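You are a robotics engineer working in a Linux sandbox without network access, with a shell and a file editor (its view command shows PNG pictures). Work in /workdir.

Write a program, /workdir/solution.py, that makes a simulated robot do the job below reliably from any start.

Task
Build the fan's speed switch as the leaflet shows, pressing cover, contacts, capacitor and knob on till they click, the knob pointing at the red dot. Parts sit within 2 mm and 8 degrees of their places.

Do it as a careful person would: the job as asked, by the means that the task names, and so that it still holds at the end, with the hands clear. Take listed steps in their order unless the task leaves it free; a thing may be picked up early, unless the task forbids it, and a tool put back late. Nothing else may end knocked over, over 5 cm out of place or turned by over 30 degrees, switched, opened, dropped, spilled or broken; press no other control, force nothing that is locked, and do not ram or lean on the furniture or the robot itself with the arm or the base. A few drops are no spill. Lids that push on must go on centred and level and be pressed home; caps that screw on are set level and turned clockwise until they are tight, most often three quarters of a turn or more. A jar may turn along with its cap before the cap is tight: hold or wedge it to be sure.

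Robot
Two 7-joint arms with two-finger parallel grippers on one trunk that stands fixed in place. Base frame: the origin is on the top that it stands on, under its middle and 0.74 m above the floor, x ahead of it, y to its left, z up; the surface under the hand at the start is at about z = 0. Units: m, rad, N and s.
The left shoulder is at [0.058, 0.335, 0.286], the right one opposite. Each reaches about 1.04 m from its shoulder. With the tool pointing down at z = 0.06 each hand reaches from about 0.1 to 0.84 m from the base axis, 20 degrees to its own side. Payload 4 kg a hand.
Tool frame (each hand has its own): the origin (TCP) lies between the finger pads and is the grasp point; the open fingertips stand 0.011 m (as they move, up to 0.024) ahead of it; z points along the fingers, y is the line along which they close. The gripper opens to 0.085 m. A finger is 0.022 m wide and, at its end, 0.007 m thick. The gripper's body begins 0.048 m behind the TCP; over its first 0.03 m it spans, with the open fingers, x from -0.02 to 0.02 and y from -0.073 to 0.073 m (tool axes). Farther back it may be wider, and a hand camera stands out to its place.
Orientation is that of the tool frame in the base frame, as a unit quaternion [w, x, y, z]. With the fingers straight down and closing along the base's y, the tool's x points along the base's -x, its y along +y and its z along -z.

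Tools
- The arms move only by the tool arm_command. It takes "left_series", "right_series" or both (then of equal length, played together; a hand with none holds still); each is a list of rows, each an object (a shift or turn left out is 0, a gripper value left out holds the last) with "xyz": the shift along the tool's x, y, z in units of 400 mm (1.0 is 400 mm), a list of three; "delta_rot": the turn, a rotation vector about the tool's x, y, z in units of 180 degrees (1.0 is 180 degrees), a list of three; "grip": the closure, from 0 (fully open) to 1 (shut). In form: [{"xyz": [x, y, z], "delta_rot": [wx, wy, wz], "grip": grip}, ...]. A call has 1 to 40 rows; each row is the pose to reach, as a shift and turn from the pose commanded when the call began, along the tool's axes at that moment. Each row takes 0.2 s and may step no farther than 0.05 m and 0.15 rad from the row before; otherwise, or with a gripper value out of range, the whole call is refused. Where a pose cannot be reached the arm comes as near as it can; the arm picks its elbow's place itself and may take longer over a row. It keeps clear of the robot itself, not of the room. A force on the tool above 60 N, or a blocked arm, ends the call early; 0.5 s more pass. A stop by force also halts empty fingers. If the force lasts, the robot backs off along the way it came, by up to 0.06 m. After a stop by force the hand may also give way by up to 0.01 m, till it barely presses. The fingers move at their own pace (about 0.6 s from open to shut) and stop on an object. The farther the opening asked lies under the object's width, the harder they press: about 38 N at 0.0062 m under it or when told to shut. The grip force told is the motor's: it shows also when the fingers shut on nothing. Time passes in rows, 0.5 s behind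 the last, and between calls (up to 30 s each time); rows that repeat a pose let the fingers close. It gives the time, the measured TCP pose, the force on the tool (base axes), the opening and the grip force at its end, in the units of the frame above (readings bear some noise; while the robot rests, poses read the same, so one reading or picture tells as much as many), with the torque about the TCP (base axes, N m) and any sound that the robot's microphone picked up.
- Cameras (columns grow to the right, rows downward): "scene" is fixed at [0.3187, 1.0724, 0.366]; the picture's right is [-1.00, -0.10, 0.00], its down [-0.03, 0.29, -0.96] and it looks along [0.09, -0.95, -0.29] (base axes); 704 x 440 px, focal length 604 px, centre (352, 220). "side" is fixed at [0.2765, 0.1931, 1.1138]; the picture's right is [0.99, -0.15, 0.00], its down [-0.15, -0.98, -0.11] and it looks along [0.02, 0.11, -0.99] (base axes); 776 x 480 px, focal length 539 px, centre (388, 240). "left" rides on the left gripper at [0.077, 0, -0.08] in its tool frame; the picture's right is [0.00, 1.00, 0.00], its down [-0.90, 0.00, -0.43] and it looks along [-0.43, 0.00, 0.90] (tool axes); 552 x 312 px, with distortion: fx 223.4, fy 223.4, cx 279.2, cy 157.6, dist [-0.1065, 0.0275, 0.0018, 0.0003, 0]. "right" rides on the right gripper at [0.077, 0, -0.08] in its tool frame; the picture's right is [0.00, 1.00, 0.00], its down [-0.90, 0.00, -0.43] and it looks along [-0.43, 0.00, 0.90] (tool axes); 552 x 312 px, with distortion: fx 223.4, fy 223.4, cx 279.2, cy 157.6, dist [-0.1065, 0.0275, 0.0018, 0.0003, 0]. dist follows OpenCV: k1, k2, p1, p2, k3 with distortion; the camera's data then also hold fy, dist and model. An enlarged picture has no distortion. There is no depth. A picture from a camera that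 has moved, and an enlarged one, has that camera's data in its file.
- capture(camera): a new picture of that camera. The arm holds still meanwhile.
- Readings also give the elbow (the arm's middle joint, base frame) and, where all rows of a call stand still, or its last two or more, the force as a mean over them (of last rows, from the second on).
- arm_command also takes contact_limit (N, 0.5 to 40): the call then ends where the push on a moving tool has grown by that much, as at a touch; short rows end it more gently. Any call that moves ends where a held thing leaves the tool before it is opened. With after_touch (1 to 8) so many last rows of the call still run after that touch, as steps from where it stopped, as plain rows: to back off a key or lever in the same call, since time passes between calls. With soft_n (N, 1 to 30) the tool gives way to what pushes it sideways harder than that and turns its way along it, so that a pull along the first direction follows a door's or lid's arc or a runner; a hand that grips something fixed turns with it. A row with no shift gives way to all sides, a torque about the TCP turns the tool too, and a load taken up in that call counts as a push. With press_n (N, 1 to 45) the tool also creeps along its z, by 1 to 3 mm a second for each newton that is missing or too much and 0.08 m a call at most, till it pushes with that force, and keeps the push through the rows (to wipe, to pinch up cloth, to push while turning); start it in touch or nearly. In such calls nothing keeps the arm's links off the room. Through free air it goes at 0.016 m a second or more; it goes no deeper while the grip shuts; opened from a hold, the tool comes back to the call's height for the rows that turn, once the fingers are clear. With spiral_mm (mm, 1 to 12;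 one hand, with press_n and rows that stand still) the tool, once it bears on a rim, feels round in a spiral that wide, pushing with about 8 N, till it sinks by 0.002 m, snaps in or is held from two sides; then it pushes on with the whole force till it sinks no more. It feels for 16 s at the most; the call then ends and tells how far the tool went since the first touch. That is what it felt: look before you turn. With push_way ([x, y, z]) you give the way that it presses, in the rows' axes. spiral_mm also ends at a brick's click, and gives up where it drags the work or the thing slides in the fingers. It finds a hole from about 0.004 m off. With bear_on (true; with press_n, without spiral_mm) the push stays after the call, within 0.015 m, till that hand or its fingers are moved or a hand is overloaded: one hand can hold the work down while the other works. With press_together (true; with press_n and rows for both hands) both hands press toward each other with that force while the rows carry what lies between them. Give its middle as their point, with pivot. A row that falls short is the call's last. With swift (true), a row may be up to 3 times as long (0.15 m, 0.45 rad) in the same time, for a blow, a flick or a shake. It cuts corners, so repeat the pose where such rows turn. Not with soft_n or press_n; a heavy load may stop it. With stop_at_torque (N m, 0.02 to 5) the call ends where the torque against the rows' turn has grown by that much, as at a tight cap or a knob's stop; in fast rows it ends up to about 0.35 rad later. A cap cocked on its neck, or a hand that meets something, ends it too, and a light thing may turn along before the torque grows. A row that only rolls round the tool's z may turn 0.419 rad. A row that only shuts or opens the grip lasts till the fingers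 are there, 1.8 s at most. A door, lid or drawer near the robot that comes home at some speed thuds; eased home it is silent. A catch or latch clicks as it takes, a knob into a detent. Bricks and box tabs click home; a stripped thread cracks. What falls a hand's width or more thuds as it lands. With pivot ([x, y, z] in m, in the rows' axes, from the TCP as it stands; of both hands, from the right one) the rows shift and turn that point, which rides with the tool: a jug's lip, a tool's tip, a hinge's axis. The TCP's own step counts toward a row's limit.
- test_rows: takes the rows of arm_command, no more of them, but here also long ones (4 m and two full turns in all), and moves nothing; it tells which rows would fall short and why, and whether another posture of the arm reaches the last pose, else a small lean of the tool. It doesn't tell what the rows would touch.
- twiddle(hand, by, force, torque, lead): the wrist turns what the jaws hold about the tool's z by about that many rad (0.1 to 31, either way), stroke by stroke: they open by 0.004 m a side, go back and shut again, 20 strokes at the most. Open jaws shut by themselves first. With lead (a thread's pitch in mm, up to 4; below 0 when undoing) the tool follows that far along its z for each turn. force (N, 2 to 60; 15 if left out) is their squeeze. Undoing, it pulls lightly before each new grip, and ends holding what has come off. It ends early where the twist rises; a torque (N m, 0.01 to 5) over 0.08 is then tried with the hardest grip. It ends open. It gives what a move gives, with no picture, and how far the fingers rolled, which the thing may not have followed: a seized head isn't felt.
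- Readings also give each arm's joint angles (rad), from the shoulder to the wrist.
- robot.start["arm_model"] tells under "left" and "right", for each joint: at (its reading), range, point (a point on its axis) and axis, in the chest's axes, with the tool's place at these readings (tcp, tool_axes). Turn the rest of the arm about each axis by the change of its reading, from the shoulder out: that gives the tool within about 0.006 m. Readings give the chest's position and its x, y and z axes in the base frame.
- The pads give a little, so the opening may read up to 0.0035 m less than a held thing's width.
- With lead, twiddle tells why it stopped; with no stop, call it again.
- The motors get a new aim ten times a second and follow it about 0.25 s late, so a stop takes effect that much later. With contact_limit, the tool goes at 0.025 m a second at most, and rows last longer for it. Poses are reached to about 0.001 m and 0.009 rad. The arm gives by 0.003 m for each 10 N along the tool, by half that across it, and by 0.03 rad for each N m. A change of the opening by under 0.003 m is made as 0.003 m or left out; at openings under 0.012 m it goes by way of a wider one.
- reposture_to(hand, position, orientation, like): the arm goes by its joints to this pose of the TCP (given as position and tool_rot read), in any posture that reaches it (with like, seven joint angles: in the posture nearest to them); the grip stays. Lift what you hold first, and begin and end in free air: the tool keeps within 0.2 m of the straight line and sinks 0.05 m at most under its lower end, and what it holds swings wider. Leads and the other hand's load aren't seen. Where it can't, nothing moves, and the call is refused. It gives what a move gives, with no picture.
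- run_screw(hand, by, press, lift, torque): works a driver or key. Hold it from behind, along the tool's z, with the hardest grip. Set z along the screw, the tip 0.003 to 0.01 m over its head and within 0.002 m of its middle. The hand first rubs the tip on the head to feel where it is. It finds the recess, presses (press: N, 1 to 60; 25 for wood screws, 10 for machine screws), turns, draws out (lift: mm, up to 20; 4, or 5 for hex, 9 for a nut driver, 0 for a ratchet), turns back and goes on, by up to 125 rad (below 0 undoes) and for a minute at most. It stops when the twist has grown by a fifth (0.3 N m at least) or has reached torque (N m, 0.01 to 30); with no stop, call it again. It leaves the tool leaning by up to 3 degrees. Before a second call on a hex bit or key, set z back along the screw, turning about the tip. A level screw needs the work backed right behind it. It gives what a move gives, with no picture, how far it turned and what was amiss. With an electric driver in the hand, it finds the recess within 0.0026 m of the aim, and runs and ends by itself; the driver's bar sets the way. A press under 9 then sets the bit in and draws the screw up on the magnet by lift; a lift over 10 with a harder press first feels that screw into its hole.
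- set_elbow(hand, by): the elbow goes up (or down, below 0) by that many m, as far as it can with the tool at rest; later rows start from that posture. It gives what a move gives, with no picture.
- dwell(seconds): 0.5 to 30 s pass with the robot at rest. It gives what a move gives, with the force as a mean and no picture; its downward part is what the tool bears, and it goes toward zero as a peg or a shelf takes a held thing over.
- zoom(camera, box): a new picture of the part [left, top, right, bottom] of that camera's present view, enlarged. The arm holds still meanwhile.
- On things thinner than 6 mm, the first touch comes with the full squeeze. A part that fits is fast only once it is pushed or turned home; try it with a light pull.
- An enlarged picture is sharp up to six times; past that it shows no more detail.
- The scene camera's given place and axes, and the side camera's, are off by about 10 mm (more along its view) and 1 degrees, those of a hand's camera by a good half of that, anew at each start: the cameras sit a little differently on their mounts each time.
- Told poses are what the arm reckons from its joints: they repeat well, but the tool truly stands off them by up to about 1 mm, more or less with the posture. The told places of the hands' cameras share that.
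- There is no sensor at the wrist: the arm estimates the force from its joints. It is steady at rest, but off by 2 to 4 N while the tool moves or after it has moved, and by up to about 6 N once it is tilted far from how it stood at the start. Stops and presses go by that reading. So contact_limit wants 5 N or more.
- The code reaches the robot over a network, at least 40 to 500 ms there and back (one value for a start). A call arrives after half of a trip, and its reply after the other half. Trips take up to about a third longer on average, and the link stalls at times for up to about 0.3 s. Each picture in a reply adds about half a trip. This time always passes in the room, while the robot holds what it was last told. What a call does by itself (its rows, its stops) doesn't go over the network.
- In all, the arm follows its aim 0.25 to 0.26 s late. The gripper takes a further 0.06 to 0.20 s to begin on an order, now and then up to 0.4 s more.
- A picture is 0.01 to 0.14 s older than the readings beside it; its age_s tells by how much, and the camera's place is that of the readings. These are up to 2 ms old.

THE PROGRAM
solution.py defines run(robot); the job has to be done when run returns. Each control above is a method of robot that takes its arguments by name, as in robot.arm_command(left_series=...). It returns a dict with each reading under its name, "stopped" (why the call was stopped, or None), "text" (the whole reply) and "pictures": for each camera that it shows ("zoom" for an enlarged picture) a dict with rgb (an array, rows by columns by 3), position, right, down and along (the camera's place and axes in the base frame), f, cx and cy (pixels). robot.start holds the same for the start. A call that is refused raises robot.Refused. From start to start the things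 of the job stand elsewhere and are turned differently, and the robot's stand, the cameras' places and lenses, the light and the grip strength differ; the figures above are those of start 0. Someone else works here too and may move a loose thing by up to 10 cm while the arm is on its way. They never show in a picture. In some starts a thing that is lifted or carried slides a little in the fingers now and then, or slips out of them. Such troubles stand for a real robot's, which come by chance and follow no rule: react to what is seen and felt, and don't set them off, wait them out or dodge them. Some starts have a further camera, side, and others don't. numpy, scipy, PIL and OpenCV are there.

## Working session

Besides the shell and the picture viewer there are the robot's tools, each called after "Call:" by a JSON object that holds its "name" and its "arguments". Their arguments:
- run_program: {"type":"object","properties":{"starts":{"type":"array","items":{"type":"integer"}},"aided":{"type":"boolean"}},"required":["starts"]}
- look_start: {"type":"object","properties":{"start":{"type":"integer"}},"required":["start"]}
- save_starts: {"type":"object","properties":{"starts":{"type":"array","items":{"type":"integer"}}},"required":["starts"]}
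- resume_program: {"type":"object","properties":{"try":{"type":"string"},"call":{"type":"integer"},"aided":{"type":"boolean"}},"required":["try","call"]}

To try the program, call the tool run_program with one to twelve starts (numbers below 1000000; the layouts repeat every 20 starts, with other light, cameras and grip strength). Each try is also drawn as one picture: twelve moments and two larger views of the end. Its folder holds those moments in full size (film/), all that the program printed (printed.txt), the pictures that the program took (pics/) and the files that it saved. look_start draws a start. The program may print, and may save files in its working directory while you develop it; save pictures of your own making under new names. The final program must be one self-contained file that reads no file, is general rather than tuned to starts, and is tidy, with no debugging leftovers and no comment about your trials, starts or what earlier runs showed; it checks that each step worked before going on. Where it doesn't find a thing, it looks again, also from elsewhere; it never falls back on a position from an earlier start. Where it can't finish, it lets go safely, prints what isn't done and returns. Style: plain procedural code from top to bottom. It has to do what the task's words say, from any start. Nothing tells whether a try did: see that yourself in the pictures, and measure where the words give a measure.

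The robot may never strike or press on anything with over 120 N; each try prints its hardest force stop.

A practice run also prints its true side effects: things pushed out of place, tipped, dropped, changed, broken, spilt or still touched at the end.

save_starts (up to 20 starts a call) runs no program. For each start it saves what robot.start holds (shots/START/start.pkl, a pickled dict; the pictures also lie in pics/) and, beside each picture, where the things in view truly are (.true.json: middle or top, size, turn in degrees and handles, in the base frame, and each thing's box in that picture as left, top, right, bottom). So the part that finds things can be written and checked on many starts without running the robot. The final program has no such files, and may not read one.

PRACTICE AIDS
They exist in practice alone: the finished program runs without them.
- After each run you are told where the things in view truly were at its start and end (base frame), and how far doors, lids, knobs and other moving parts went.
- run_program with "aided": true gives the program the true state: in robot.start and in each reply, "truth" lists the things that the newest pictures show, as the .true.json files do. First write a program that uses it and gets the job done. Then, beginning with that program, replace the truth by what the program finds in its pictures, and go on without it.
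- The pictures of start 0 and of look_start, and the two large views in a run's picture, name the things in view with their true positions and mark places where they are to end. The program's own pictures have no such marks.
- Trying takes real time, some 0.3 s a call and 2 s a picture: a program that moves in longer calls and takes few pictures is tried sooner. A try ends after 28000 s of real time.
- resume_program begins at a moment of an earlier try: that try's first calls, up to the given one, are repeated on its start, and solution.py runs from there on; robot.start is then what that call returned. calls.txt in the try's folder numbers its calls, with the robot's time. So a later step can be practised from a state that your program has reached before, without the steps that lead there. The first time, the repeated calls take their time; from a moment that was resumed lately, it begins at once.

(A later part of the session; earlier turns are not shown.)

Call:
{"name": "run_program", "arguments": {"starts": [704,717,721,714,719,737,741,724,718,702,715,703]}}

```text
start 704: the program ran to its end; ended at 625 s after 386 calls; force stops 0; side effects: none; picture: runs/066_start704/film.png
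truly, at the start (base frame, m): weighted fan foot middle [0.214, -0.085, 0.025], turned -84.0 degrees; key spring middle [0.153, 0.223, 0.011], turned -86.0 degrees; red switch key middle [0.221, 0.139, 0.017], turned -86.0 degrees; key spring middle [0.156, 0.179, 0.011], turned -86.0 degrees; white switch key middle [0.215, 0.227, 0.017], turned -86.0 degrees; key spring middle [0.159, 0.135, 0.011], turned -86.0 degrees; yellow switch key middle [0.224, 0.096, 0.017], turned -86.0 degrees; key spring middle [0.162, 0.091, 0.011], turned -86.0 degrees; blue switch key middle [0.218, 0.183, 0.017], turned -86.0 degrees; latch bar middle [0.291, 0.166, 0.012], turned -86.0 degrees; contact block middle [0.173, -0.262, 0.016], turned -91.0 degrees; contact block middle [0.172, -0.318, 0.016], turned -91.0 degrees; contact block middle [0.172, -0.374, 0.016], turned -91.0 degrees; switch cover middle [0.304, -0.32, 0.014], turned -91.0 degrees; capacitor middle [0.229, -0.275, 0.019], turned -91.0 degrees; timer knob middle [0.228, -0.363, 0.013], turned -91.0 degrees
truly, at the end (base frame, m): weighted fan foot middle [0.214, -0.085, 0.025], turned -84.0 degrees; key spring middle [0.167, -0.05, 0.031], turned -23.0 degrees; red switch key middle [0.167, -0.05, 0.05], turned -84.0 degrees; key spring middle [0.169, -0.076, 0.031], turned -48.0 degrees; white switch key middle [0.169, -0.076, 0.05], turned -84.0 degrees; key spring middle [0.174, -0.128, 0.031], turned -47.0 degrees; yellow switch key middle [0.172, -0.102, 0.05], turned -84.0 degrees; key spring middle [0.172, -0.102, 0.031], turned -80.0 degrees; blue switch key middle [0.175, -0.128, 0.05], turned -84.0 degrees; latch bar middle [0.195, -0.087, 0.032], turned -84.0 degrees; contact block middle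 [0.173, -0.262, 0.016], turned -91.0 degrees; contact block middle [0.172, -0.318, 0.016], turned -91.0 degrees; contact block middle [0.171, -0.374, 0.016], turned -91.0 degrees; switch cover middle [0.252, -0.284, 0.014], turned -89.0 degrees; capacitor middle [0.212, -0.276, 0.019], turned -91.0 degrees; timer knob middle [0.228, -0.363, 0.013], turned -91.0 degrees
Trying again: the fingers met something on their way down to the cover.
Trying again: the fingers met something on their way down to the cover.
Trying again: the fingers did not get hold of the cover.
Trying again: the fingers met something on their way down to the cover.
Trying again: the fingers met something on their way down to the cover.
Trying again: the fingers met something on their way down to the cover.
Trying again: the fingers met something on their way down to the cover.
Trying again: the fingers met something on their way down to the cover.
Trying again: the fingers met something on their way down to the cover.
Trying again: the fingers met something on their way down to the cover.
Stopped: the cover could not be found or fitted. Not done: cover, contact, contact, contact, capacitor, knob.

start 717: the program ran to its end; ended at 599 s after 381 calls; force stops 0; side effects: none; picture: runs/066_start717/film.png
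truly, at the start (base frame, m): weighted fan foot middle [0.232, -0.101, 0.025], turned -87.0 degrees; key spring middle [0.156, 0.215, 0.011], turned -88.0 degrees; red switch key middle [0.221, 0.129, 0.017], turned -88.0 degrees; key spring middle [0.157, 0.171, 0.011], turned -88.0 degrees; white switch key middle [0.218, 0.217, 0.017], turned -88.0 degrees; key spring middle [0.159, 0.127, 0.011], turned -88.0 degrees; yellow switch key middle [0.222, 0.085, 0.017], turned -88.0 degrees; key spring middle [0.161, 0.083, 0.011], turned -88.0 degrees; blue switch key middle [0.219, 0.173, 0.017], turned -88.0 degrees; latch bar middle [0.292, 0.154, 0.012], turned -88.0 degrees; contact block middle [0.168, -0.269, 0.016], turned -90.0 degrees; contact block middle [0.168, -0.325, 0.016], turned -90.0 degrees; contact block middle [0.168, -0.381, 0.016], turned -90.0 degrees; switch cover middle [0.3, -0.325, 0.014], turned -90.0 degrees; capacitor middle [0.224, -0.281, 0.019], turned -90.0 degrees; timer knob middle [0.224, -0.369, 0.013], turned -90.0 degrees
truly, at the end (base frame, m): weighted fan foot middle [0.232, -0.101, 0.025], turned -87.0 degrees; red switch key middle [0.186, -0.065, 0.05], turned -87.0 degrees; white switch key middle [0.187, -0.09, 0.05], turned -87.0 degrees; yellow switch key middle [0.189, -0.116, 0.05], turned -87.0 degrees; blue switch key middle [0.19, -0.142, 0.05], turned -87.0 degrees; latch bar middle [0.213, -0.102, 0.032], turned -87.0 degrees; contact block middle [0.246, -0.139, 0.036], turned -87.0 degrees; contact block middle [0.245, -0.113, 0.036], turned -87.0 degrees; contact block middle [0.244, -0.087, 0.036], turned -87.0 degrees; switch cover middle [0.196, -0.103, 0.034], turned -87.0 degrees; capacitor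 middle [0.279, -0.042, 0.039], turned -87.0 degrees; timer knob middle [0.287, -0.156, 0.034], turned -88.0 degrees; contact tray middle [0.24, -0.325, 0.006], turned -90.0 degrees; switch leaflet middle [0.505, -0.081, 0.133], turned -88.0 degrees; key tray middle [0.23, 0.151, 0.006], turned -88.0 degrees
The speed switch is built.

start 721: the program ran to its end; ended at 649 s after 385 calls; force stops 0; side effects: none; picture: runs/066_start721/film.png
truly, at the start (base frame, m): weighted fan foot middle [0.232, -0.088, 0.025], turned -101.0 degrees; key spring middle [0.155, 0.219, 0.011], turned -88.0 degrees; red switch key middle [0.219, 0.133, 0.017], turned -88.0 degrees; key spring middle [0.156, 0.175, 0.011], turned -88.0 degrees; white switch key middle [0.217, 0.221, 0.017], turned -88.0 degrees; key spring middle [0.157, 0.131, 0.011], turned -88.0 degrees; yellow switch key middle [0.221, 0.089, 0.017], turned -88.0 degrees; key spring middle [0.159, 0.087, 0.011], turned -88.0 degrees; blue switch key middle [0.218, 0.177, 0.017], turned -88.0 degrees; latch bar middle [0.291, 0.158, 0.012], turned -88.0 degrees; contact block middle [0.168, -0.269, 0.016], turned -90.0 degrees; contact block middle [0.168, -0.325, 0.016], turned -90.0 degrees; contact block middle [0.168, -0.381, 0.016], turned -90.0 degrees; switch cover middle [0.3, -0.325, 0.014], turned -90.0 degrees; capacitor middle [0.224, -0.281, 0.019], turned -90.0 degrees; timer knob middle [0.224, -0.369, 0.013], turned -90.0 degrees
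truly, at the end (base frame, m): weighted fan foot middle [0.233, -0.088, 0.025], turned -101.0 degrees; red switch key middle [0.197, -0.042, 0.05], turned -100.0 degrees; key spring middle [0.182, -0.119, 0.031], turned -62.0 degrees; white switch key middle [0.192, -0.068, 0.05], turned -101.0 degrees; yellow switch key middle [0.187, -0.093, 0.05], turned -98.0 degrees; blue switch key middle [0.182, -0.119, 0.05], turned -101.0 degrees; latch bar middle [0.213, -0.085, 0.032], turned -101.0 degrees; contact block middle [0.237, -0.129, 0.036], turned -101.0 degrees; contact block middle [0.242, -0.103, 0.036], turned -101.0 degrees; contact block middle [0.247, -0.078, 0.036], turned -101.0 degrees; switch cover middle [0.197, -0.082, 0.034], turned -101.0 degrees; capacitor middle [0.292, -0.043, 0.038], turned -101.0 degrees; timer knob middle [0.273, -0.155, 0.034], turned -100.0 degrees; contact tray middle [0.24, -0.325, 0.006], turned -90.0 degrees; switch leaflet middle [0.529, -0.075, 0.133], turned -85.0 degrees; key tray middle [0.229, 0.156, 0.006], turned -88.0 degrees
The speed switch is built.

start 714: the program ran to its end; ended at 685 s after 395 calls; force stops 0; side effects: none; picture: runs/066_start714/film.png
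truly, at the start (base frame, m): weighted fan foot middle [0.187, 0.129, 0.025], turned -89.0 degrees; key spring middle [0.192, 0.43, 0.011], turned -92.0 degrees; red switch key middle [0.251, 0.34, 0.017], turned -92.0 degrees; key spring middle [0.19, 0.386, 0.011], turned -92.0 degrees; white switch key middle [0.253, 0.428, 0.017], turned -92.0 degrees; key spring middle [0.189, 0.342, 0.011], turned -92.0 degrees; yellow switch key middle [0.25, 0.296, 0.017], turned -92.0 degrees; key spring middle [0.188, 0.298, 0.011], turned -92.0 degrees; blue switch key middle [0.252, 0.384, 0.017], turned -92.0 degrees; latch bar middle [0.324, 0.36, 0.012], turned -92.0 degrees; contact block middle [0.161, -0.069, 0.016], turned -94.0 degrees; contact block middle [0.157, -0.125, 0.016], turned -94.0 degrees; contact block middle [0.153, -0.181, 0.016], turned -94.0 degrees; switch cover middle [0.289, -0.134, 0.014], turned -94.0 degrees; capacitor middle [0.216, -0.085, 0.019], turned -94.0 degrees; timer knob middle [0.21, -0.173, 0.013], turned -94.0 degrees
truly, at the end (base frame, m): weighted fan foot middle [0.188, 0.129, 0.025], turned -89.0 degrees; key spring middle [0.144, 0.089, 0.031], turned -89.0 degrees; red switch key middle [0.143, 0.167, 0.05], turned -89.0 degrees; key spring middle [0.144, 0.115, 0.031], turned -89.0 degrees; white switch key middle [0.144, 0.141, 0.05], turned -89.0 degrees; key spring middle [0.143, 0.142, 0.031], turned -82.0 degrees; yellow switch key middle [0.144, 0.115, 0.05], turned -89.0 degrees; key spring middle [0.143, 0.168, 0.031], turned -30.0 degrees; blue switch key middle [0.144, 0.089, 0.05], turned -89.0 degrees; latch bar middle [0.168, 0.129, 0.032], turned -89.0 degrees; contact block middle [0.2, 0.09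, 0.036], turned -88.0 degrees; contact block middle [0.2, 0.117, 0.036], turned -89.0 degrees; contact block middle [0.199, 0.142, 0.036], turned -90.0 degrees; switch cover middle [0.152, 0.128, 0.034], turned -89.0 degrees; capacitor middle [0.236, 0.186, 0.039], turned -88.0 degrees; timer knob middle [0.241, 0.072, 0.034], turned -90.0 degrees
Trying again: the contact is not where it was.
The speed switch is built.

start 719: the program ran to its end; ended at 539 s after 381 calls; force stops 0; side effects: none; picture: runs/066_start719/film.png
truly, at the start (base frame, m): weighted fan foot middle [0.188, 0.124, 0.025], turned -99.0 degrees; key spring middle [0.185, 0.429, 0.011], turned -90.0 degrees; red switch key middle [0.247, 0.341, 0.017], turned -90.0 degrees; key spring middle [0.185, 0.385, 0.011], turned -90.0 degrees; white switch key middle [0.247, 0.429, 0.017], turned -90.0 degrees; key spring middle [0.185, 0.341, 0.011], turned -90.0 degrees; yellow switch key middle [0.247, 0.297, 0.017], turned -90.0 degrees; key spring middle [0.185, 0.297, 0.011], turned -90.0 degrees; blue switch key middle [0.247, 0.385, 0.017], turned -90.0 degrees; latch bar middle [0.319, 0.363, 0.012], turned -90.0 degrees; contact block middle [0.167, -0.068, 0.016], turned -88.0 degrees; contact block middle [0.169, -0.124, 0.016], turned -88.0 degrees; contact block middle [0.171, -0.18, 0.016], turned -88.0 degrees; switch cover middle [0.301, -0.119, 0.014], turned -88.0 degrees; capacitor middle [0.223, -0.078, 0.019], turned -88.0 degrees; timer knob middle [0.226, -0.166, 0.013], turned -88.0 degrees
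truly, at the end (base frame, m): weighted fan foot middle [0.188, 0.123, 0.025], turned -99.0 degrees; key spring middle [0.138, 0.092, 0.031], turned -97.0 degrees; red switch key middle [0.15, 0.169, 0.05], turned -99.0 degrees; key spring middle [0.146, 0.143, 0.031], turned -100.0 degrees; white switch key middle [0.146, 0.143, 0.05], turned -99.0 degrees; key spring middle [0.15, 0.169, 0.031], turned -61.0 degrees; yellow switch key middle [0.142, 0.118, 0.05], turned -99.0 degrees; key spring middle [0.142, 0.118, 0.031], turned -72.0 degrees; blue switch key middle [0.138, 0.092, 0.05], turned -99.0 degrees; latch bar middle [0.168, 0.127, 0.032], turned -99.0 degrees; contact block middle [0.193, 0.083, 0.036], turned -99.0 degrees; contact block middle [0.201, 0.134, 0.036], turned -99.0 degrees; contact block middle [0.197, 0.109, 0.036], turned -99.0 degrees; switch cover middle [0.152, 0.129, 0.034], turned -99.0 degrees; capacitor middle [0.246, 0.171, 0.039], turned -99.0 degrees; timer knob middle [0.23, 0.058, 0.034], turned -98.0 degrees
The speed switch is built.

start 737: the program ran to its end; ended at 530 s after 382 calls; force stops 0; side effects: none; picture: runs/066_start737/film.png
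truly, at the start (base frame, m): weighted fan foot middle [0.232, -0.101, 0.025], turned -87.0 degrees; key spring middle [0.156, 0.215, 0.011], turned -88.0 degrees; red switch key middle [0.221, 0.129, 0.017], turned -88.0 degrees; key spring middle [0.157, 0.171, 0.011], turned -88.0 degrees; white switch key middle [0.218, 0.217, 0.017], turned -88.0 degrees; key spring middle [0.159, 0.127, 0.011], turned -88.0 degrees; yellow switch key middle [0.222, 0.085, 0.017], turned -88.0 degrees; key spring middle [0.161, 0.083, 0.011], turned -88.0 degrees; blue switch key middle [0.219, 0.173, 0.017], turned -88.0 degrees; latch bar middle [0.292, 0.154, 0.012], turned -88.0 degrees; contact block middle [0.168, -0.269, 0.016], turned -90.0 degrees; contact block middle [0.168, -0.325, 0.016], turned -90.0 degrees; contact block middle [0.168, -0.381, 0.016], turned -90.0 degrees; switch cover middle [0.3, -0.325, 0.014], turned -90.0 degrees; capacitor middle [0.224, -0.281, 0.019], turned -90.0 degrees; timer knob middle [0.224, -0.369, 0.013], turned -90.0 degrees
truly, at the end (base frame, m): weighted fan foot middle [0.232, -0.101, 0.025], turned -87.0 degrees; red switch key middle [0.186, -0.064, 0.05], turned -87.0 degrees; white switch key middle [0.188, -0.09, 0.05], turned -87.0 degrees; yellow switch key middle [0.189, -0.116, 0.05], turned -87.0 degrees; blue switch key middle [0.19, -0.142, 0.05], turned -87.0 degrees; latch bar middle [0.213, -0.102, 0.032], turned -87.0 degrees; contact block middle [0.246, -0.139, 0.036], turned -87.0 degrees; contact block middle [0.245, -0.113, 0.036], turned -88.0 degrees; contact block middle [0.244, -0.087, 0.036], turned -87.0 degrees; switch cover middle [0.196, -0.103, 0.034], turned -87.0 degrees; capacitor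 middle [0.279, -0.042, 0.039], turned -87.0 degrees; timer knob middle [0.287, -0.156, 0.034], turned -86.0 degrees; contact tray middle [0.24, -0.325, 0.006], turned -90.0 degrees; switch leaflet middle [0.505, -0.081, 0.133], turned -88.0 degrees; key tray middle [0.23, 0.152, 0.006], turned -88.0 degrees
The speed switch is built.

start 741: the program ran to its end; ended at 530 s after 370 calls; force stops 0; side effects: none; picture: runs/066_start741/film.png
truly, at the start (base frame, m): weighted fan foot middle [0.232, -0.088, 0.025], turned -101.0 degrees; key spring middle [0.155, 0.219, 0.011], turned -88.0 degrees; red switch key middle [0.219, 0.133, 0.017], turned -88.0 degrees; key spring middle [0.156, 0.175, 0.011], turned -88.0 degrees; white switch key middle [0.217, 0.221, 0.017], turned -88.0 degrees; key spring middle [0.157, 0.131, 0.011], turned -88.0 degrees; yellow switch key middle [0.221, 0.089, 0.017], turned -88.0 degrees; key spring middle [0.159, 0.087, 0.011], turned -88.0 degrees; blue switch key middle [0.218, 0.177, 0.017], turned -88.0 degrees; latch bar middle [0.291, 0.158, 0.012], turned -88.0 degrees; contact block middle [0.168, -0.269, 0.016], turned -90.0 degrees; contact block middle [0.168, -0.325, 0.016], turned -90.0 degrees; contact block middle [0.168, -0.381, 0.016], turned -90.0 degrees; switch cover middle [0.3, -0.325, 0.014], turned -90.0 degrees; capacitor middle [0.224, -0.281, 0.019], turned -90.0 degrees; timer knob middle [0.224, -0.369, 0.013], turned -90.0 degrees
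truly, at the end (base frame, m): weighted fan foot middle [0.232, -0.088, 0.025], turned -101.0 degrees; red switch key middle [0.196, -0.042, 0.05], turned -101.0 degrees; white switch key middle [0.191, -0.067, 0.05], turned -101.0 degrees; yellow switch key middle [0.186, -0.093, 0.05], turned -101.0 degrees; blue switch key middle [0.181, -0.118, 0.05], turned -101.0 degrees; latch bar middle [0.213, -0.085, 0.032], turned -101.0 degrees; contact block middle [0.241, -0.103, 0.036], turned -101.0 degrees; contact block middle [0.236, -0.129, 0.036], turned -100.0 degrees; contact block middle [0.246, -0.078, 0.036], turned -101.0 degrees; switch cover middle [0.197, -0.082, 0.034], turned -101.0 degrees; capacitor middle [0.291, -0.043, 0.039], turned -101.0 degrees; timer knob middle [0.272, -0.155, 0.034], turned -100.0 degrees; contact tray middle [0.24, -0.325, 0.006], turned -90.0 degrees; switch leaflet middle [0.529, -0.075, 0.133], turned -85.0 degrees; key tray middle [0.229, 0.156, 0.006], turned -88.0 degrees
The speed switch is built.

start 724: the program ran to its end; ended at 512 s after 377 calls; force stops 0; side effects: none; picture: runs/066_start724/film.png
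truly, at the start (base frame, m): weighted fan foot middle [0.214, -0.085, 0.025], turned -84.0 degrees; key spring middle [0.153, 0.223, 0.011], turned -86.0 degrees; red switch key middle [0.221, 0.139, 0.017], turned -86.0 degrees; key spring middle [0.156, 0.179, 0.011], turned -86.0 degrees; white switch key middle [0.215, 0.227, 0.017], turned -86.0 degrees; key spring middle [0.159, 0.135, 0.011], turned -86.0 degrees; yellow switch key middle [0.224, 0.096, 0.017], turned -86.0 degrees; key spring middle [0.162, 0.091, 0.011], turned -86.0 degrees; blue switch key middle [0.218, 0.183, 0.017], turned -86.0 degrees; latch bar middle [0.291, 0.166, 0.012], turned -86.0 degrees; contact block middle [0.173, -0.262, 0.016], turned -91.0 degrees; contact block middle [0.172, -0.318, 0.016], turned -91.0 degrees; contact block middle [0.172, -0.374, 0.016], turned -91.0 degrees; switch cover middle [0.304, -0.32, 0.014], turned -91.0 degrees; capacitor middle [0.229, -0.275, 0.019], turned -91.0 degrees; timer knob middle [0.228, -0.363, 0.013], turned -91.0 degrees
truly, at the end (base frame, m): weighted fan foot middle [0.214, -0.085, 0.025], turned -84.0 degrees; key spring middle [0.169, -0.076, 0.031], turned -21.0 degrees; red switch key middle [0.167, -0.051, 0.05], turned -84.0 degrees; key spring middle [0.175, -0.127, 0.031], turned -52.0 degrees; white switch key middle [0.169, -0.077, 0.05], turned -84.0 degrees; key spring middle [0.167, -0.05, 0.031], turned -81.0 degrees; yellow switch key middle [0.172, -0.102, 0.05], turned -84.0 degrees; key spring middle [0.172, -0.102, 0.031], turned -81.0 degrees; blue switch key middle [0.174, -0.128, 0.05], turned -84.0 degrees; latch bar middle [0.195, -0.087, 0.032], turned -84.0 degrees; contact block middle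 [0.23, -0.122, 0.036], turned -85.0 degrees; contact block middle [0.228, -0.096, 0.036], turned -85.0 degrees; contact block middle [0.225, -0.071, 0.036], turned -84.0 degrees; switch cover middle [0.179, -0.088, 0.034], turned -84.0 degrees; capacitor middle [0.258, -0.024, 0.039], turned -84.0 degrees; timer knob middle [0.272, -0.137, 0.034], turned -84.0 degrees
The speed switch is built.

start 718: the program ran to its end; ended at 586 s after 368 calls; force stops 0; side effects: none; picture: runs/066_start718/film.png
truly, at the start (base frame, m): weighted fan foot middle [0.368, -0.184, 0.025], turned -56.0 degrees; key spring middle [0.127, 0.005, 0.011], turned -44.0 degrees; red switch key middle [0.234, -0.011, 0.017], turned -44.0 degrees; key spring middle [0.159, -0.025, 0.011], turned -44.0 degrees; white switch key middle [0.17, 0.05, 0.017], turned -44.0 degrees; key spring middle [0.191, -0.056, 0.011], turned -44.0 degrees; yellow switch key middle [0.266, -0.041, 0.017], turned -44.0 degrees; key spring middle [0.223, -0.086, 0.011], turned -44.0 degrees; blue switch key middle [0.202, 0.019, 0.017], turned -44.0 degrees; latch bar middle [0.267, 0.056, 0.012], turned -44.0 degrees; contact block middle [0.447, -0.357, 0.016], turned -46.0 degrees; contact block middle [0.486, -0.397, 0.016], turned -46.0 degrees; contact block middle [0.525, -0.437, 0.016], turned -46.0 degrees; switch cover middle [0.581, -0.305, 0.014], turned -46.0 degrees; capacitor middle [0.496, -0.326, 0.019], turned -46.0 degrees; timer knob middle [0.557, -0.389, 0.013], turned -46.0 degrees
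truly, at the end (base frame, m): weighted fan foot middle [0.368, -0.184, 0.025], turned -56.0 degrees; key spring middle [0.338, -0.22, 0.031], turned 167.0 degrees; red switch key middle [0.309, -0.177, 0.05], turned -55.0 degrees; key spring middle [0.353, -0.241, 0.031], turned -159.0 degrees; white switch key middle [0.324, -0.198, 0.05], turned -56.0 degrees; key spring middle [0.324, -0.199, 0.031], turned -162.0 degrees; yellow switch key middle [0.339, -0.22, 0.05], turned -56.0 degrees; key spring middle [0.309, -0.177, 0.031], turned -165.0 degrees; blue switch key middle [0.354, -0.241, 0.05], turned -56.0 degrees; latch bar middle [0.351, -0.195, 0.032], turned -56.0 degrees; contact block middle [0.4, -0.209, 0.036], turned -56.0 degrees; contact block middle [0.37, -0.166, 0.036], turned -56.0 degrees; contact block middle [0.385, -0.188, 0.036], turned -56.0 degrees; switch cover middle [0.338, -0.204, 0.034], turned -56.0 degrees; capacitor middle [0.377, -0.11, 0.039], turned -55.0 degrees; timer knob middle [0.443, -0.202, 0.034], turned -55.0 degrees
The speed switch is built.

start 702: the program ran to its end; ended at 515 s after 356 calls; force stops 0; side effects: none; picture: runs/066_start702/film.png
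truly, at the start (base frame, m): weighted fan foot middle [0.382, 0.209, 0.025], turned -143.0 degrees; key spring middle [0.573, 0.455, 0.011], turned -136.0 degrees; red switch key middle [0.554, 0.349, 0.017], turned -136.0 degrees; key spring middle [0.542, 0.425, 0.011], turned -136.0 degrees; white switch key middle [0.617, 0.411, 0.017], turned -136.0 degrees; key spring middle [0.51, 0.394, 0.011], turned -136.0 degrees; yellow switch key middle [0.522, 0.319, 0.017], turned -136.0 degrees; key spring middle [0.479, 0.363, 0.011], turned -136.0 degrees; blue switch key middle [0.585, 0.38, 0.017], turned -136.0 degrees; latch bar middle [0.62, 0.313, 0.012], turned -136.0 degrees; contact block middle [0.217, 0.114, 0.016], turned -137.0 degrees; contact block middle [0.177, 0.076, 0.016], turned -137.0 degrees; contact block middle [0.136, 0.037, 0.016], turned -137.0 degrees; switch cover middle [0.267, -0.02, 0.014], turned -137.0 degrees; capacitor middle [0.247, 0.065, 0.019], turned -137.0 degrees; timer knob middle [0.183, 0.005, 0.013], turned -137.0 degrees
truly, at the end (base frame, m): weighted fan foot middle [0.382, 0.208, 0.025], turned -143.0 degrees; key spring middle [0.324, 0.219, 0.031], turned -102.0 degrees; red switch key middle [0.387, 0.267, 0.05], turned -143.0 degrees; key spring middle [0.366, 0.251, 0.031], turned -95.0 degrees; white switch key middle [0.366, 0.251, 0.05], turned -143.0 degrees; key spring middle [0.387, 0.267, 0.031], turned -103.0 degrees; yellow switch key middle [0.345, 0.236, 0.05], turned -143.0 degrees; key spring middle [0.346, 0.235, 0.031], turned -96.0 degrees; blue switch key middle [0.325, 0.22, 0.05], turned -143.0 degrees; latch bar middle [0.37, 0.224, 0.032], turned -143.0 degrees; contact block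 middle [0.358, 0.175, 0.036], turned -143.0 degrees; contact block middle [0.379, 0.191, 0.036], turned -144.0 degrees; contact block middle [0.4, 0.207, 0.036], turned -143.0 degrees; switch cover middle [0.36, 0.237, 0.034], turned -143.0 degrees; capacitor middle [0.457, 0.202, 0.038], turned -142.0 degrees; timer knob middle [0.367, 0.132, 0.034], turned -143.0 degrees
The speed switch is built.

start 715: the program ran to its end; ended at 564 s after 358 calls; force stops 0; side effects: none; picture: runs/066_start715/film.png
truly, at the start (base frame, m): weighted fan foot middle [0.358, 0.215, 0.025], turned -136.0 degrees; key spring middle [0.549, 0.464, 0.011], turned -138.0 degrees; red switch key middle [0.526, 0.359, 0.017], turned -138.0 degrees; key spring middle [0.516, 0.434, 0.011], turned -138.0 degrees; white switch key middle [0.591, 0.418, 0.017], turned -138.0 degrees; key spring middle [0.484, 0.405, 0.011], turned -138.0 degrees; yellow switch key middle [0.493, 0.329, 0.017], turned -138.0 degrees; key spring middle [0.451, 0.375, 0.011], turned -138.0 degrees; blue switch key middle [0.558, 0.388, 0.017], turned -138.0 degrees; latch bar middle [0.59, 0.32, 0.012], turned -138.0 degrees; contact block middle [0.231, 0.102, 0.016], turned -137.0 degrees; contact block middle [0.19, 0.064, 0.016], turned -137.0 degrees; contact block middle [0.149, 0.026, 0.016], turned -137.0 degrees; switch cover middle [0.28, -0.033, 0.014], turned -137.0 degrees; capacitor middle [0.26, 0.053, 0.019], turned -137.0 degrees; timer knob middle [0.196, -0.007, 0.013], turned -137.0 degrees
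truly, at the end (base frame, m): weighted fan foot middle [0.358, 0.215, 0.025], turned -136.0 degrees; key spring middle [0.3, 0.22, 0.031], turned -129.0 degrees; red switch key middle [0.355, 0.274, 0.05], turned -137.0 degrees; key spring middle [0.318, 0.239, 0.031], turned -96.0 degrees; white switch key middle [0.336, 0.256, 0.05], turned -136.0 degrees; key spring middle [0.355, 0.274, 0.031], turned -97.0 degrees; yellow switch key middle [0.318, 0.238, 0.05], turned -136.0 degrees; key spring middle [0.336, 0.256, 0.031], turned -94.0 degrees; blue switch key middle [0.299, 0.22, 0.05], turned -136.0 degrees; latch bar middle [0.344, 0.229, 0.032], turned -136.0 degrees; contact block middle [0.338, 0.18, 0.036], turned -137.0 degrees; contact block middle [0.375, 0.216, 0.036], turned -137.0 degrees; contact block middle [0.356, 0.198, 0.036], turned -137.0 degrees; switch cover middle [0.333, 0.241, 0.034], turned -136.0 degrees; capacitor middle [0.433, 0.218, 0.039], turned -136.0 degrees; timer knob middle [0.352, 0.138, 0.034], turned -136.0 degrees
The speed switch is built.

start 703: the program ran to its end; ended at 486 s after 354 calls; force stops 0; side effects: none; picture: runs/066_start703/film.png
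truly, at the start (base frame, m): weighted fan foot middle [0.357, 0.211, 0.025], turned -137.0 degrees; key spring middle [0.586, 0.448, 0.011], turned -138.0 degrees; red switch key middle [0.562, 0.343, 0.017], turned -138.0 degrees; key spring middle [0.553, 0.418, 0.011], turned -138.0 degrees; white switch key middle [0.627, 0.402, 0.017], turned -138.0 degrees; key spring middle [0.52, 0.389, 0.011], turned -138.0 degrees; yellow switch key middle [0.529, 0.313, 0.017], turned -138.0 degrees; key spring middle [0.488, 0.359, 0.011], turned -138.0 degrees; blue switch key middle [0.595, 0.372, 0.017], turned -138.0 degrees; latch bar middle [0.627, 0.304, 0.012], turned -138.0 degrees; contact block middle [0.225, 0.1, 0.016], turned -136.0 degrees; contact block middle [0.185, 0.061, 0.016], turned -136.0 degrees; contact block middle [0.145, 0.022, 0.016], turned -136.0 degrees; switch cover middle [0.278, -0.033, 0.014], turned -136.0 degrees; capacitor middle [0.256, 0.052, 0.019], turned -136.0 degrees; timer knob middle [0.193, -0.01, 0.013], turned -136.0 degrees
truly, at the end (base frame, m): weighted fan foot middle [0.357, 0.211, 0.025], turned -137.0 degrees; key spring middle [0.337, 0.252, 0.031], turned -98.0 degrees; red switch key middle [0.355, 0.269, 0.05], turned -136.0 degrees; key spring middle [0.298, 0.216, 0.031], turned -99.0 degrees; white switch key middle [0.336, 0.251, 0.05], turned -137.0 degrees; key spring middle [0.318, 0.234, 0.031], turned -95.0 degrees; yellow switch key middle [0.317, 0.233, 0.05], turned -137.0 degrees; key spring middle [0.355, 0.269, 0.031], turned -95.0 degrees; blue switch key middle [0.298, 0.215, 0.05], turned -137.0 degrees; latch bar middle [0.343, 0.225, 0.032], turned -137.0 degrees; contact block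 middle [0.337, 0.175, 0.036], turned -137.0 degrees; contact block middle [0.375, 0.211, 0.036], turned -137.0 degrees; contact block middle [0.356, 0.193, 0.036], turned -137.0 degrees; switch cover middle [0.332, 0.237, 0.034], turned -137.0 degrees; capacitor middle [0.432, 0.213, 0.039], turned -137.0 degrees; timer knob middle [0.351, 0.133, 0.034], turned -137.0 degrees
The speed switch is built.
```

```bash
cd /workdir; cp dev/solution_065.py solution.py; for d in runs/066_*; do echo -n "$(grep -c 'leant\|blocked' $d/trace.txt) "; done; echo; sed -n '/===== 9 cover/,$p' runs/066_start704/trace.txt | grep -v "send . travel\|odd truth" | cut -c1-260 | head -60
```

```text
0 0 0 0 0 0 0 0 0 0 0 0 
===== 9 cover t 328.3 call 203
    send r go_over 10 gap 0.0850  to [ 245.7 -289.7  170. ] err [-0.9 -0.2  0.5] F [-1.6, 0.8, -0.9] op 0.0851 el [ 0.034 -0.355  0.705] 0.02 q7 0.88  t 333.2
  mosaic#71 [ 245.7 -319.7    3.5]
  parts [('cover', [304.1, -319.6, 3.6], -91, 0.92), ('contact', [171.1, -375.0, 3.5], 88, 0.73), ('contact', [171.7, -318.7, 3.5], 91, 0.72), ('contact', [171.9, -262.6, 3.5], 88, 0.69), ('capacitor', [228.3, -275.1, 3.5], 90, 0.67), ('knob', [227.8, -362.8, 
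    send r park 12   to [ 157.8 -581.7  200. ] err [-0.6 -0.   0.7] F [-0.5, -0.6, 0.0] op 0.0851 el [ 0.091 -0.343  0.705] 0.02 q7 1.072  t 341.7
   reposture_to  [-1.162, 0.056, 0.047, 2.189, -0.005, 0.895, 0.949] [0.0641, -0.354, 0.7059] None 345.6
    send l go_over 10 gap 0.0850  to [262.8 167.8 184.8] err [-0.4  0.   0.7] F [0.7, 1.1, -0.1] op 0.0851 el [0.085 0.32  0.706] 0.01 q7 1.614  t 349.0
    send l go_over 9 gap 0.0850  to [185.4 -84.7 170. ] err [-0.4  0.   0.5] F [-1.2, 0.7, 0.5] op 0.0851 el [0.141 0.167 0.665] 0.03 q7 1.143  t 351.7
  locate#72 search_foot FOOT q 0.73 d [   -6.9   -27.      6.5    -2.6    -5.4 -1464.2] 2.5s
    send l calibrate 8   to [213.1 -87.  140. ] err [ 0.1 -0.3  0.1] F [-0.2, -2.7, 2.0] op 0.0851 el [0.197 0.159 0.645] 0.07 q7 1.948  t 358.1
  locate#73 calibrate FOOT q 0.71 d [-3.1  0.3  5.9 -5.1 -2.5 33.3] 0.7s
    send l calibrate 13   to [213.1 -87.  140. ] err [-0.2 -0.1  0.3] F [1.0, -1.0, 0.7] op 0.0851 el [0.143 0.141 0.653] 0.01 q7 0.724  t 363.1
  locate#74 calibrate FOOT q 0.69 d [  1.9   0.9   7.8 -10.2 -14.7  37.5] 0.9s
    send l calibrate 13   to [213.1 -87.  140. ] err [-0.2  0.1  0.6] F [0.2, -1.0, 0.2] op 0.0851 el [0.085 0.12  0.65 ] 0.05 q7 -0.525  t 368.1
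  locate#75 calibrate FOOT q 0.77 d [ 0.5  5.4  6.1  0.7 -6.6 37.9] 0.7s
    send l calibrate 13   to [213.1 -87.  140. ] err [-0.1  0.3  0.4] F [0.2, -1.6, 1.3] op 0.0851 el [0.031 0.094 0.633] 0.11 q7 -1.737  t 373.1
   set_elbow 0.09999999999999998 [1.503, 0.524, 0.417, 1.78, -0.262, 0.89, -1.95] [0.0799, 0.1179, 0.649] None 374.9
  locate#76 calibrate FOOT q 0.76 d [-3.7  5.   5.9 -7.3  1.9 34. ] 0.7s
  rms 0.34 [-0.4 -0.3  6.1 -2.1 -0.2  1.1 -1.4  3.3  0.2]
  mount left 4 True foot [216.2 -85.2   0. ] -83.88
  choose pick_up left cost 4.2 gap 69 lean [-0. -0.] rolls [-0.37 -0.17] 49.5s
    send l pick_up 11 gap 0.0690  to [ 258.7 -203.4  120.3] err [-0.3  0.2 -0.5] F [-0.4, 0.0, 1.7] op 0.0691 el [0.16  0.052 0.585] 0.00 q7 -0.878  t 379.4
    send l pick_up 11 gap 0.0690  to [ 304.1 -319.6  100. ] err [ 0.   0.1 -0.3] F [-0.9, -0.9, 0.0] op 0.0691 el [ 0.219 -0.021  0.454] 0.03 q7 0.312  t 382.4
  locate#77 sight_part cover q 0.90 d [ 0.4  0.6  0.1 -0.   0.1  3.6] 0.1s
    send l pick_up 17  {'contact_limit': 10} to [ 304.7 -320.1   32.9] err [0.9 0.1 7.7] F [0.4, -0.1, 3.4] op 0.0691 el [ 0.225 -0.028  0.432] 0.03 q7 0.298 ["stopped in row 17 (left hand): the force on the tool changed by as much as was asked; the commanded 
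!!! TROUBLE pick_up the fingers met something on their way down to the cover
    send l lift_clear 7   to [ 304.7 -320.1  100. ] err [ 0.4 -0.1 -0.3] F [0.9, -0.5, 0.1] op 0.0691 el [ 0.219 -0.022  0.453] 0.02 q7 0.305  t 389.7
    send l park 6   to [ 304.  -217.   113.2] err [ 0.5  0.2 -0.1] F [1.5, -2.3, 0.3] op 0.0691 el [0.227 0.056 0.558] 0.04 q7 0.257  t 391.8
    send l park 6   to [302.2 -45.  135.3] err [-0.6  0.1  0. ] F [-0.1, -1.4, 0.2] op 0.0691 el [0.205 0.174 0.649] 0.04 q7 0.239  t 393.8
    send l park 6   to [300.4 126.9 157.4] err [-0.7 -0.3  0.4] F [0.0, -2.0, 1.5] op 0.0691 el [0.146 0.281 0.695] 0.02 q7 0.307  t 395.9
    send l park 6   to [317.5 294.5 179.2] err [-1.5 -0.   0.7] F [-0.4, -2.5, -0.4] op 0.0691 el [0.09  0.329 0.706] 0.00 q7 0.375  t 397.9
    send l park 6   to [296.9 459.4 200. ] err [-1.6  0.5  0.9] F [-0.4, -2.2, 0.4] op 0.0691 el [0.081 0.339 0.706] 0.00 q7 0.408  t 399.9
    send r go_over 11 gap 0.0850  to [ 334.1 -319.6  170. ] err [-0.3  0.  -0.3] F [-1.2, -0.2, -0.2] op 0.0851 el [ 0.116 -0.358  0.702] 0.03 q7 -0.047  t 403.4
  mosaic#78 [ 304.1 -319.6    3.6]
  parts [('cover', [276.4, -282.4, 3.5], -89, 0.89), ('knob', [228.0, -363.3, 3.5], -90, 0.64)] 4.0s
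  choose pick_up right cost 7.1 gap 69 lean [-0.22 -0.01] rolls [1.09 0.45] 4.1s
    send r pick_up 13 gap 0.0690  to [ 276.3 -278.1  100. ] err [ 0.1 -0.  -0.5] F [-0.6, 0.4, 0.4] op 0.0691 el [ 0.208 -0.344  0.68 ] 0.08 q7 0.368  t 414.2
   set_elbow 0.09999999999999998 [0.061, 0.339, -0.541, 2.431, 0.632, 0.632, 0.452] [0.1959, -0.3279, 0.6839] None 415.7
  locate#79 sight_part cover q 0.93 d [-0.2  0.3  0.1 -0.  -0.   1.1] 0.1s
    send r pick_up 17  {'contact_limit': 10} to [ 276.6 -277.8   33.9] err [ 0.1  0.5 16.3] F [0.8, 1.5, 1.9] op 0.0691 el [ 0.256 -0.289  0.656] 0.06 q7 0.213 ["stopped in row 15 (right hand): the force on the tool changed by as much as was asked; the command
!!! TROUBLE pick_up the fingers met something on their way down to the cover
    send r lift_clear 6   to [ 276.6 -277.8  100. ] err [0.6 0.4 0.6] F [-0.7, 0.8, -0.7] op 0.0691 el [ 0.197 -0.326  0.684] 0.06 q7 0.482  t 422.0
    send r go_over 4 gap 0.0850  to [ 276.4 -252.4  170. ] err [-0.4  0.1 -0.3] F [-1.9, -0.2, -0.7] op 0.0851 el [ 0.084 -0.359  0.705] 0.04 q7 1.199  t 424.3
  mosaic#80 [ 276.4 -282.4    3.5]
  parts [('cover', [277.5, -281.7, 3.6], -89, 0.9), ('contact', [172.9, -318.8, 3.5], 91, 0.72), ('contact', [173.3, -262.6, 3.5], 89, 0.68), ('capacitor', [229.3, -275.1, 3.5], 89, 0.65), ('knob', [228.9, -362.4, 3.5], -89, 0.58)] 2.4s
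    send r park 8   to [ 289.5 -452.6  184.7] err [-0.7 -0.4 -1.1] F [-0.7, -0.2, -0.2] op 0.0851 el [ 0.073 -0.368  0.705] 0.03 q7 1.258  t 432.6
    send r park 7   to [ 157.8 -581.7  200. ] err [-0.2  0.1 -0.5] F [0.2, 0.7, -0.9] op 0.0851 el [ 0.058 -0.358  0.706] 0.01 q7 1.318  t 434.9
  choose pick_up left cost 18.3 gap 63 lean [-0.01  0.24] rolls [-0.43 -0.17] 8.6s
    send l pick_up 7 gap 0.0630  to [292.9 265.8 174. ] err [-2.1 -0.4  0.5] F [0.2, -0.6, 0.0] op 0.0632 el [0.095 0.326 0.705] 0.00 q7 0.401  t 437.5
    send l pick_up 7 gap 0.0630  to [288.9  60.5 146.2] err [-1.1 -0.3  0.3] F [1.0, 0.2, -0.6] op 0.0632 el [0.196 0.243 0.674] 0.04 q7 0.358  t 439.8
    send l pick_up 6 gap 0.0630  to [ 285.5 -110.5  123.1] err [-0.5 -0.4  1.2] F [0.1, 0.6, 0.2] op 0.0632 el [0.248 0.132 0.606] 0.05 q7 0.342  t 441.8
   set_elbow 0.09999999999999998 [1.004, 0.686, 0.012, 1.508, -0.192, 1.056, 0.517] [0.2077, 0.1079, 0.6118] None 443.4
    send l pick_up 6 gap 0.0630  to [ 282.2 -281.6  100. ] err [-0.1 -0.4  0.1] F [-0.3, -0.2, 1.0] op 0.0632 el [ 0.232 -0.001  0.48 ] 0.01 q7 0.456  t 445.5
  locate#81 sight_part cover q 0.89 d [ 0.7  0.4  0.3 -0.   0.1  1.9] 0.1s
    send l pick_up 16  {'contact_limit': 10} to [ 282.6 -282.2   39.4] err [-0.5  0.1 -0.6] F [-0.4, -1.3, 1.5] op 0.0632 el [ 0.236 -0.013  0.453] 0.01 q7 0.494  t 450.1
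  locate#82 sight_part cover q 0.91 d [ 0.1 -0.7 -0.2  0.  -0.   0.7] 0.1s
    send l pick_up 2 gap 0.0000  to [ 282.6 -282.2   39.4] err [ 3.9 -1.5  7.2] F [2.4, -1.1, 7.9] op 0.0 el [ 0.236 -0.012  0.457] 0.01 q7 0.49  t 452.6
    send l pick_up 2 gap 0.0630  to [ 282.6 -282.2   39.4] err [ 3.9 -1.6  7.3] F [-0.7, -1.2, -0.4] op 0.0632 el [ 0.235 -0.012  0.457] 0.01 q7 0.49  t 454.6
!!! TROUBLE pick_up the fingers did not get hold of the cover
    send l lift_clear 8   to [ 282.6 -282.2  100. ] err [0.  0.5 0.1] F [0.9, -1.4, 0.2] op 0.0632 el [ 0.231 -0.001  0.481] 0.01 q7 0.466  t 457.1
```

```bash
cd /workdir; cat src/p85_pick.py
```

```text
# ---------------------------------------------------------------- picking a part up

PITCHES, SLANTS = np.arange(-5, 6) * 0.11, (0, -0.12, 0.12, -0.24, 0.24)


def tips_at(height, heading, pitch, gap):
    """The tool with the lowest edge of its fingertips at a height over the origin, pitched about the closing line."""
    R = turn((0, 0, heading)) @ DOWN @ turn((0, pitch, 0))
    return pose((height + 7 * MM * abs(np.sin(pitch))) * UP - finger_reach(gap) * R[:, 2], R)


def points_of(things):
    edges = np.concatenate([apply(T, shape['edges']) for shape, T in things])
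    return np.linspace(edges[:, 0], edges[:, 1], 10).reshape(-1, 3)


def finger_room(T, gap, points):
    """How far the fingers at this gap stay from the points; below zero if they are in their way."""
    x, y, z = apply(inverse(T), points).T
    up = finger_reach(gap) - z
    back = gap / 2 + np.interp(up, np.array([3, 8, 26, 70]) * MM, np.array([6.6, 13.7, 13.8, 29]) * MM)
    return np.max([abs(x) - 11 * MM, gap / 2 - abs(y), abs(y) - back, -up], 0).min(initial=0.1)


def ways_to(poses, cost, **details):
    """For each arm that may reach these poses, an option with the details and its cost."""
    return [dict(details, hand=hand, poses=poses, cost=cost + 4 * (hand != now['hand'])
                 + sum(crowding(hand, T) + 0.3 * abs(wrist_roll(hand, T)) for T in poses))
            for hand in HANDS if has_room(hand) and all(within_reach(hand, T) for T in poses)]


def choose(options, purpose):
    """The cheapest option that an arm can carry out. That arm takes over."""
    options = sorted(options, key=lambda option: option['cost'])
    for batch in (options[:6], options[6:24], options[24::3]):
        for option in sorted(batch, key=lambda option: option['hand'] != batch[0]['hand']):
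            take_over(option['hand'])
            if reachable(option['hand'], *option['poses']):
                return option
    raise Trouble('no arm can reach to %s' % purpose)


def slanted(grip, slant, kind):
    """The grip leant sideways. Closing there, the fingers tip the part onto one edge and so square it to them."""
    hinge = pose((0, 0, kind['tip'] * MM))
    T = hinge @ pose(rotation=turn(slant * np.cross(grip[:3, 1], UP))) @ inverse(hinge) @ grip
    return raised(T, abs(slant) * kind['width'] / 2 * MM)


def grip_options(part, step, tried):
    """The ways to take a part from where it lies to its place."""
    kind, goal = KINDS[part['kind']], now['foot'] @ seat_of(step)
    built = [(FITTINGS, now['foot']), *placed_things(now['foot'])]
    near = [thing(known) for known in now['loose'] if known is not part] + built
    near, built = [points[np.linalg.norm(points - T[:3, 3], axis=1) < 0.08]
                   for points, T in ((points_of(near), part['pose']), (points_of(built), goal))]
    yaws = (0,) if kind['period'] else ALL_ROUND
    slants = SLANTS if kind['period'] and not lies_on_foot(part) else (0,)
    width, options = kind['width'] * MM, []
    for yaw, heading, pitch, slant in product(yaws, kind['grips'], PITCHES, slants):
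        grip = tips_at(kind['tip'] * MM, heading, pitch, width)
        approach = slanted(grip, slant, kind)
        start, end = turned(part['pose'], yaw) @ approach, goal @ grip
        gap = max((width + 12 * MM, width + 6 * MM), key=lambda gap: min(finger_room(start, gap, near), 2 * MM))
        rooms = np.array([finger_room(start, gap, near), finger_room(end, width + step['release'] * MM, built)])
        cost = (12 * abs(pitch) + 35 * abs(slant) + 3 * np.maximum(2 - rooms / MM, 0).sum()
                + sum(4 * max(0.0, start[:3, 0] @ old[:3, 0]) for old in tried))
        options += ways_to([start, end], cost, yaw=yaw, grip=grip, approach=approach, gap=gap)
    return options


def holds(hand):
    """Whether the fingers are still held apart by the part."""
    return abs(opening(hand) - now['held']['width']) < 1.6 * MM


def pick_up(part, step, tried):
    """Takes the part in the fingers, and notes how it sits there."""
    option = choose(grip_options(part, step, tried), 'take the %s to its place' % part['kind'])
    hand = option['hand']
    part['pose'] = turned(part['pose'], option['yaw'])
    forget(part)
    now['lost'][part['kind']].append(part['pose'][:3, 3])
    tried.append(option['poses'][0])
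    travel(hand, option['poses'][0], option['gap'])
    tried.pop()
    quality = sight_part(hand, part, 5 * MM)
    start = part['pose'] @ option['approach']
    if feel_down(hand, start, 10):
        tried.append(start)
        raise Trouble('the fingers met something on their way down to the %s' % part['kind'])
    sight_part(hand, part, 2.5 * MM, quality * (0.6 if is_small(part['kind']) else 0.76))
    offset = (inverse(tool_pose(hand)) @ part['pose'] - inverse(option['approach']))[:3, 3]
    hold = shifted(inverse(option['grip']), offset * (1, 0, 1))
    set_fingers(hand, 0, touching=True)
    now['held'] = dict(kind=part['kind'], hold=hold, source=start @ hold, width=KINDS[part['kind']]['width'] * MM)
    if not holds(hand):
        tried.append(start)
        now['held'] = None
        set_fingers(hand, option['gap'], touching=True)
        raise Trouble('the fingers did not get hold of the %s' % part['kind'])
    now['vacant'].append(now['lost'][part['kind']].pop())


def let_go(hand, by):
    now['held'] = None
    set_fingers(hand, opening(hand) + by, touching=True)
    lift_clear(hand)


def put_back(hand):
    """Sets the held part down where it was taken from."""
    source = now['held']['source'] @ inverse(now['held']['hold'])
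    travel(hand, source)
    if not feel_down(hand, source, 8) and tool_pose(hand)[2, 3] > source[2, 3] + 3 * MM:
        raise Trouble('the %s cannot be set down' % now['held']['kind'])
    now['lost'][now['held']['kind']].append(source[:3, 3])
    let_go(hand, 8 * MM)
```

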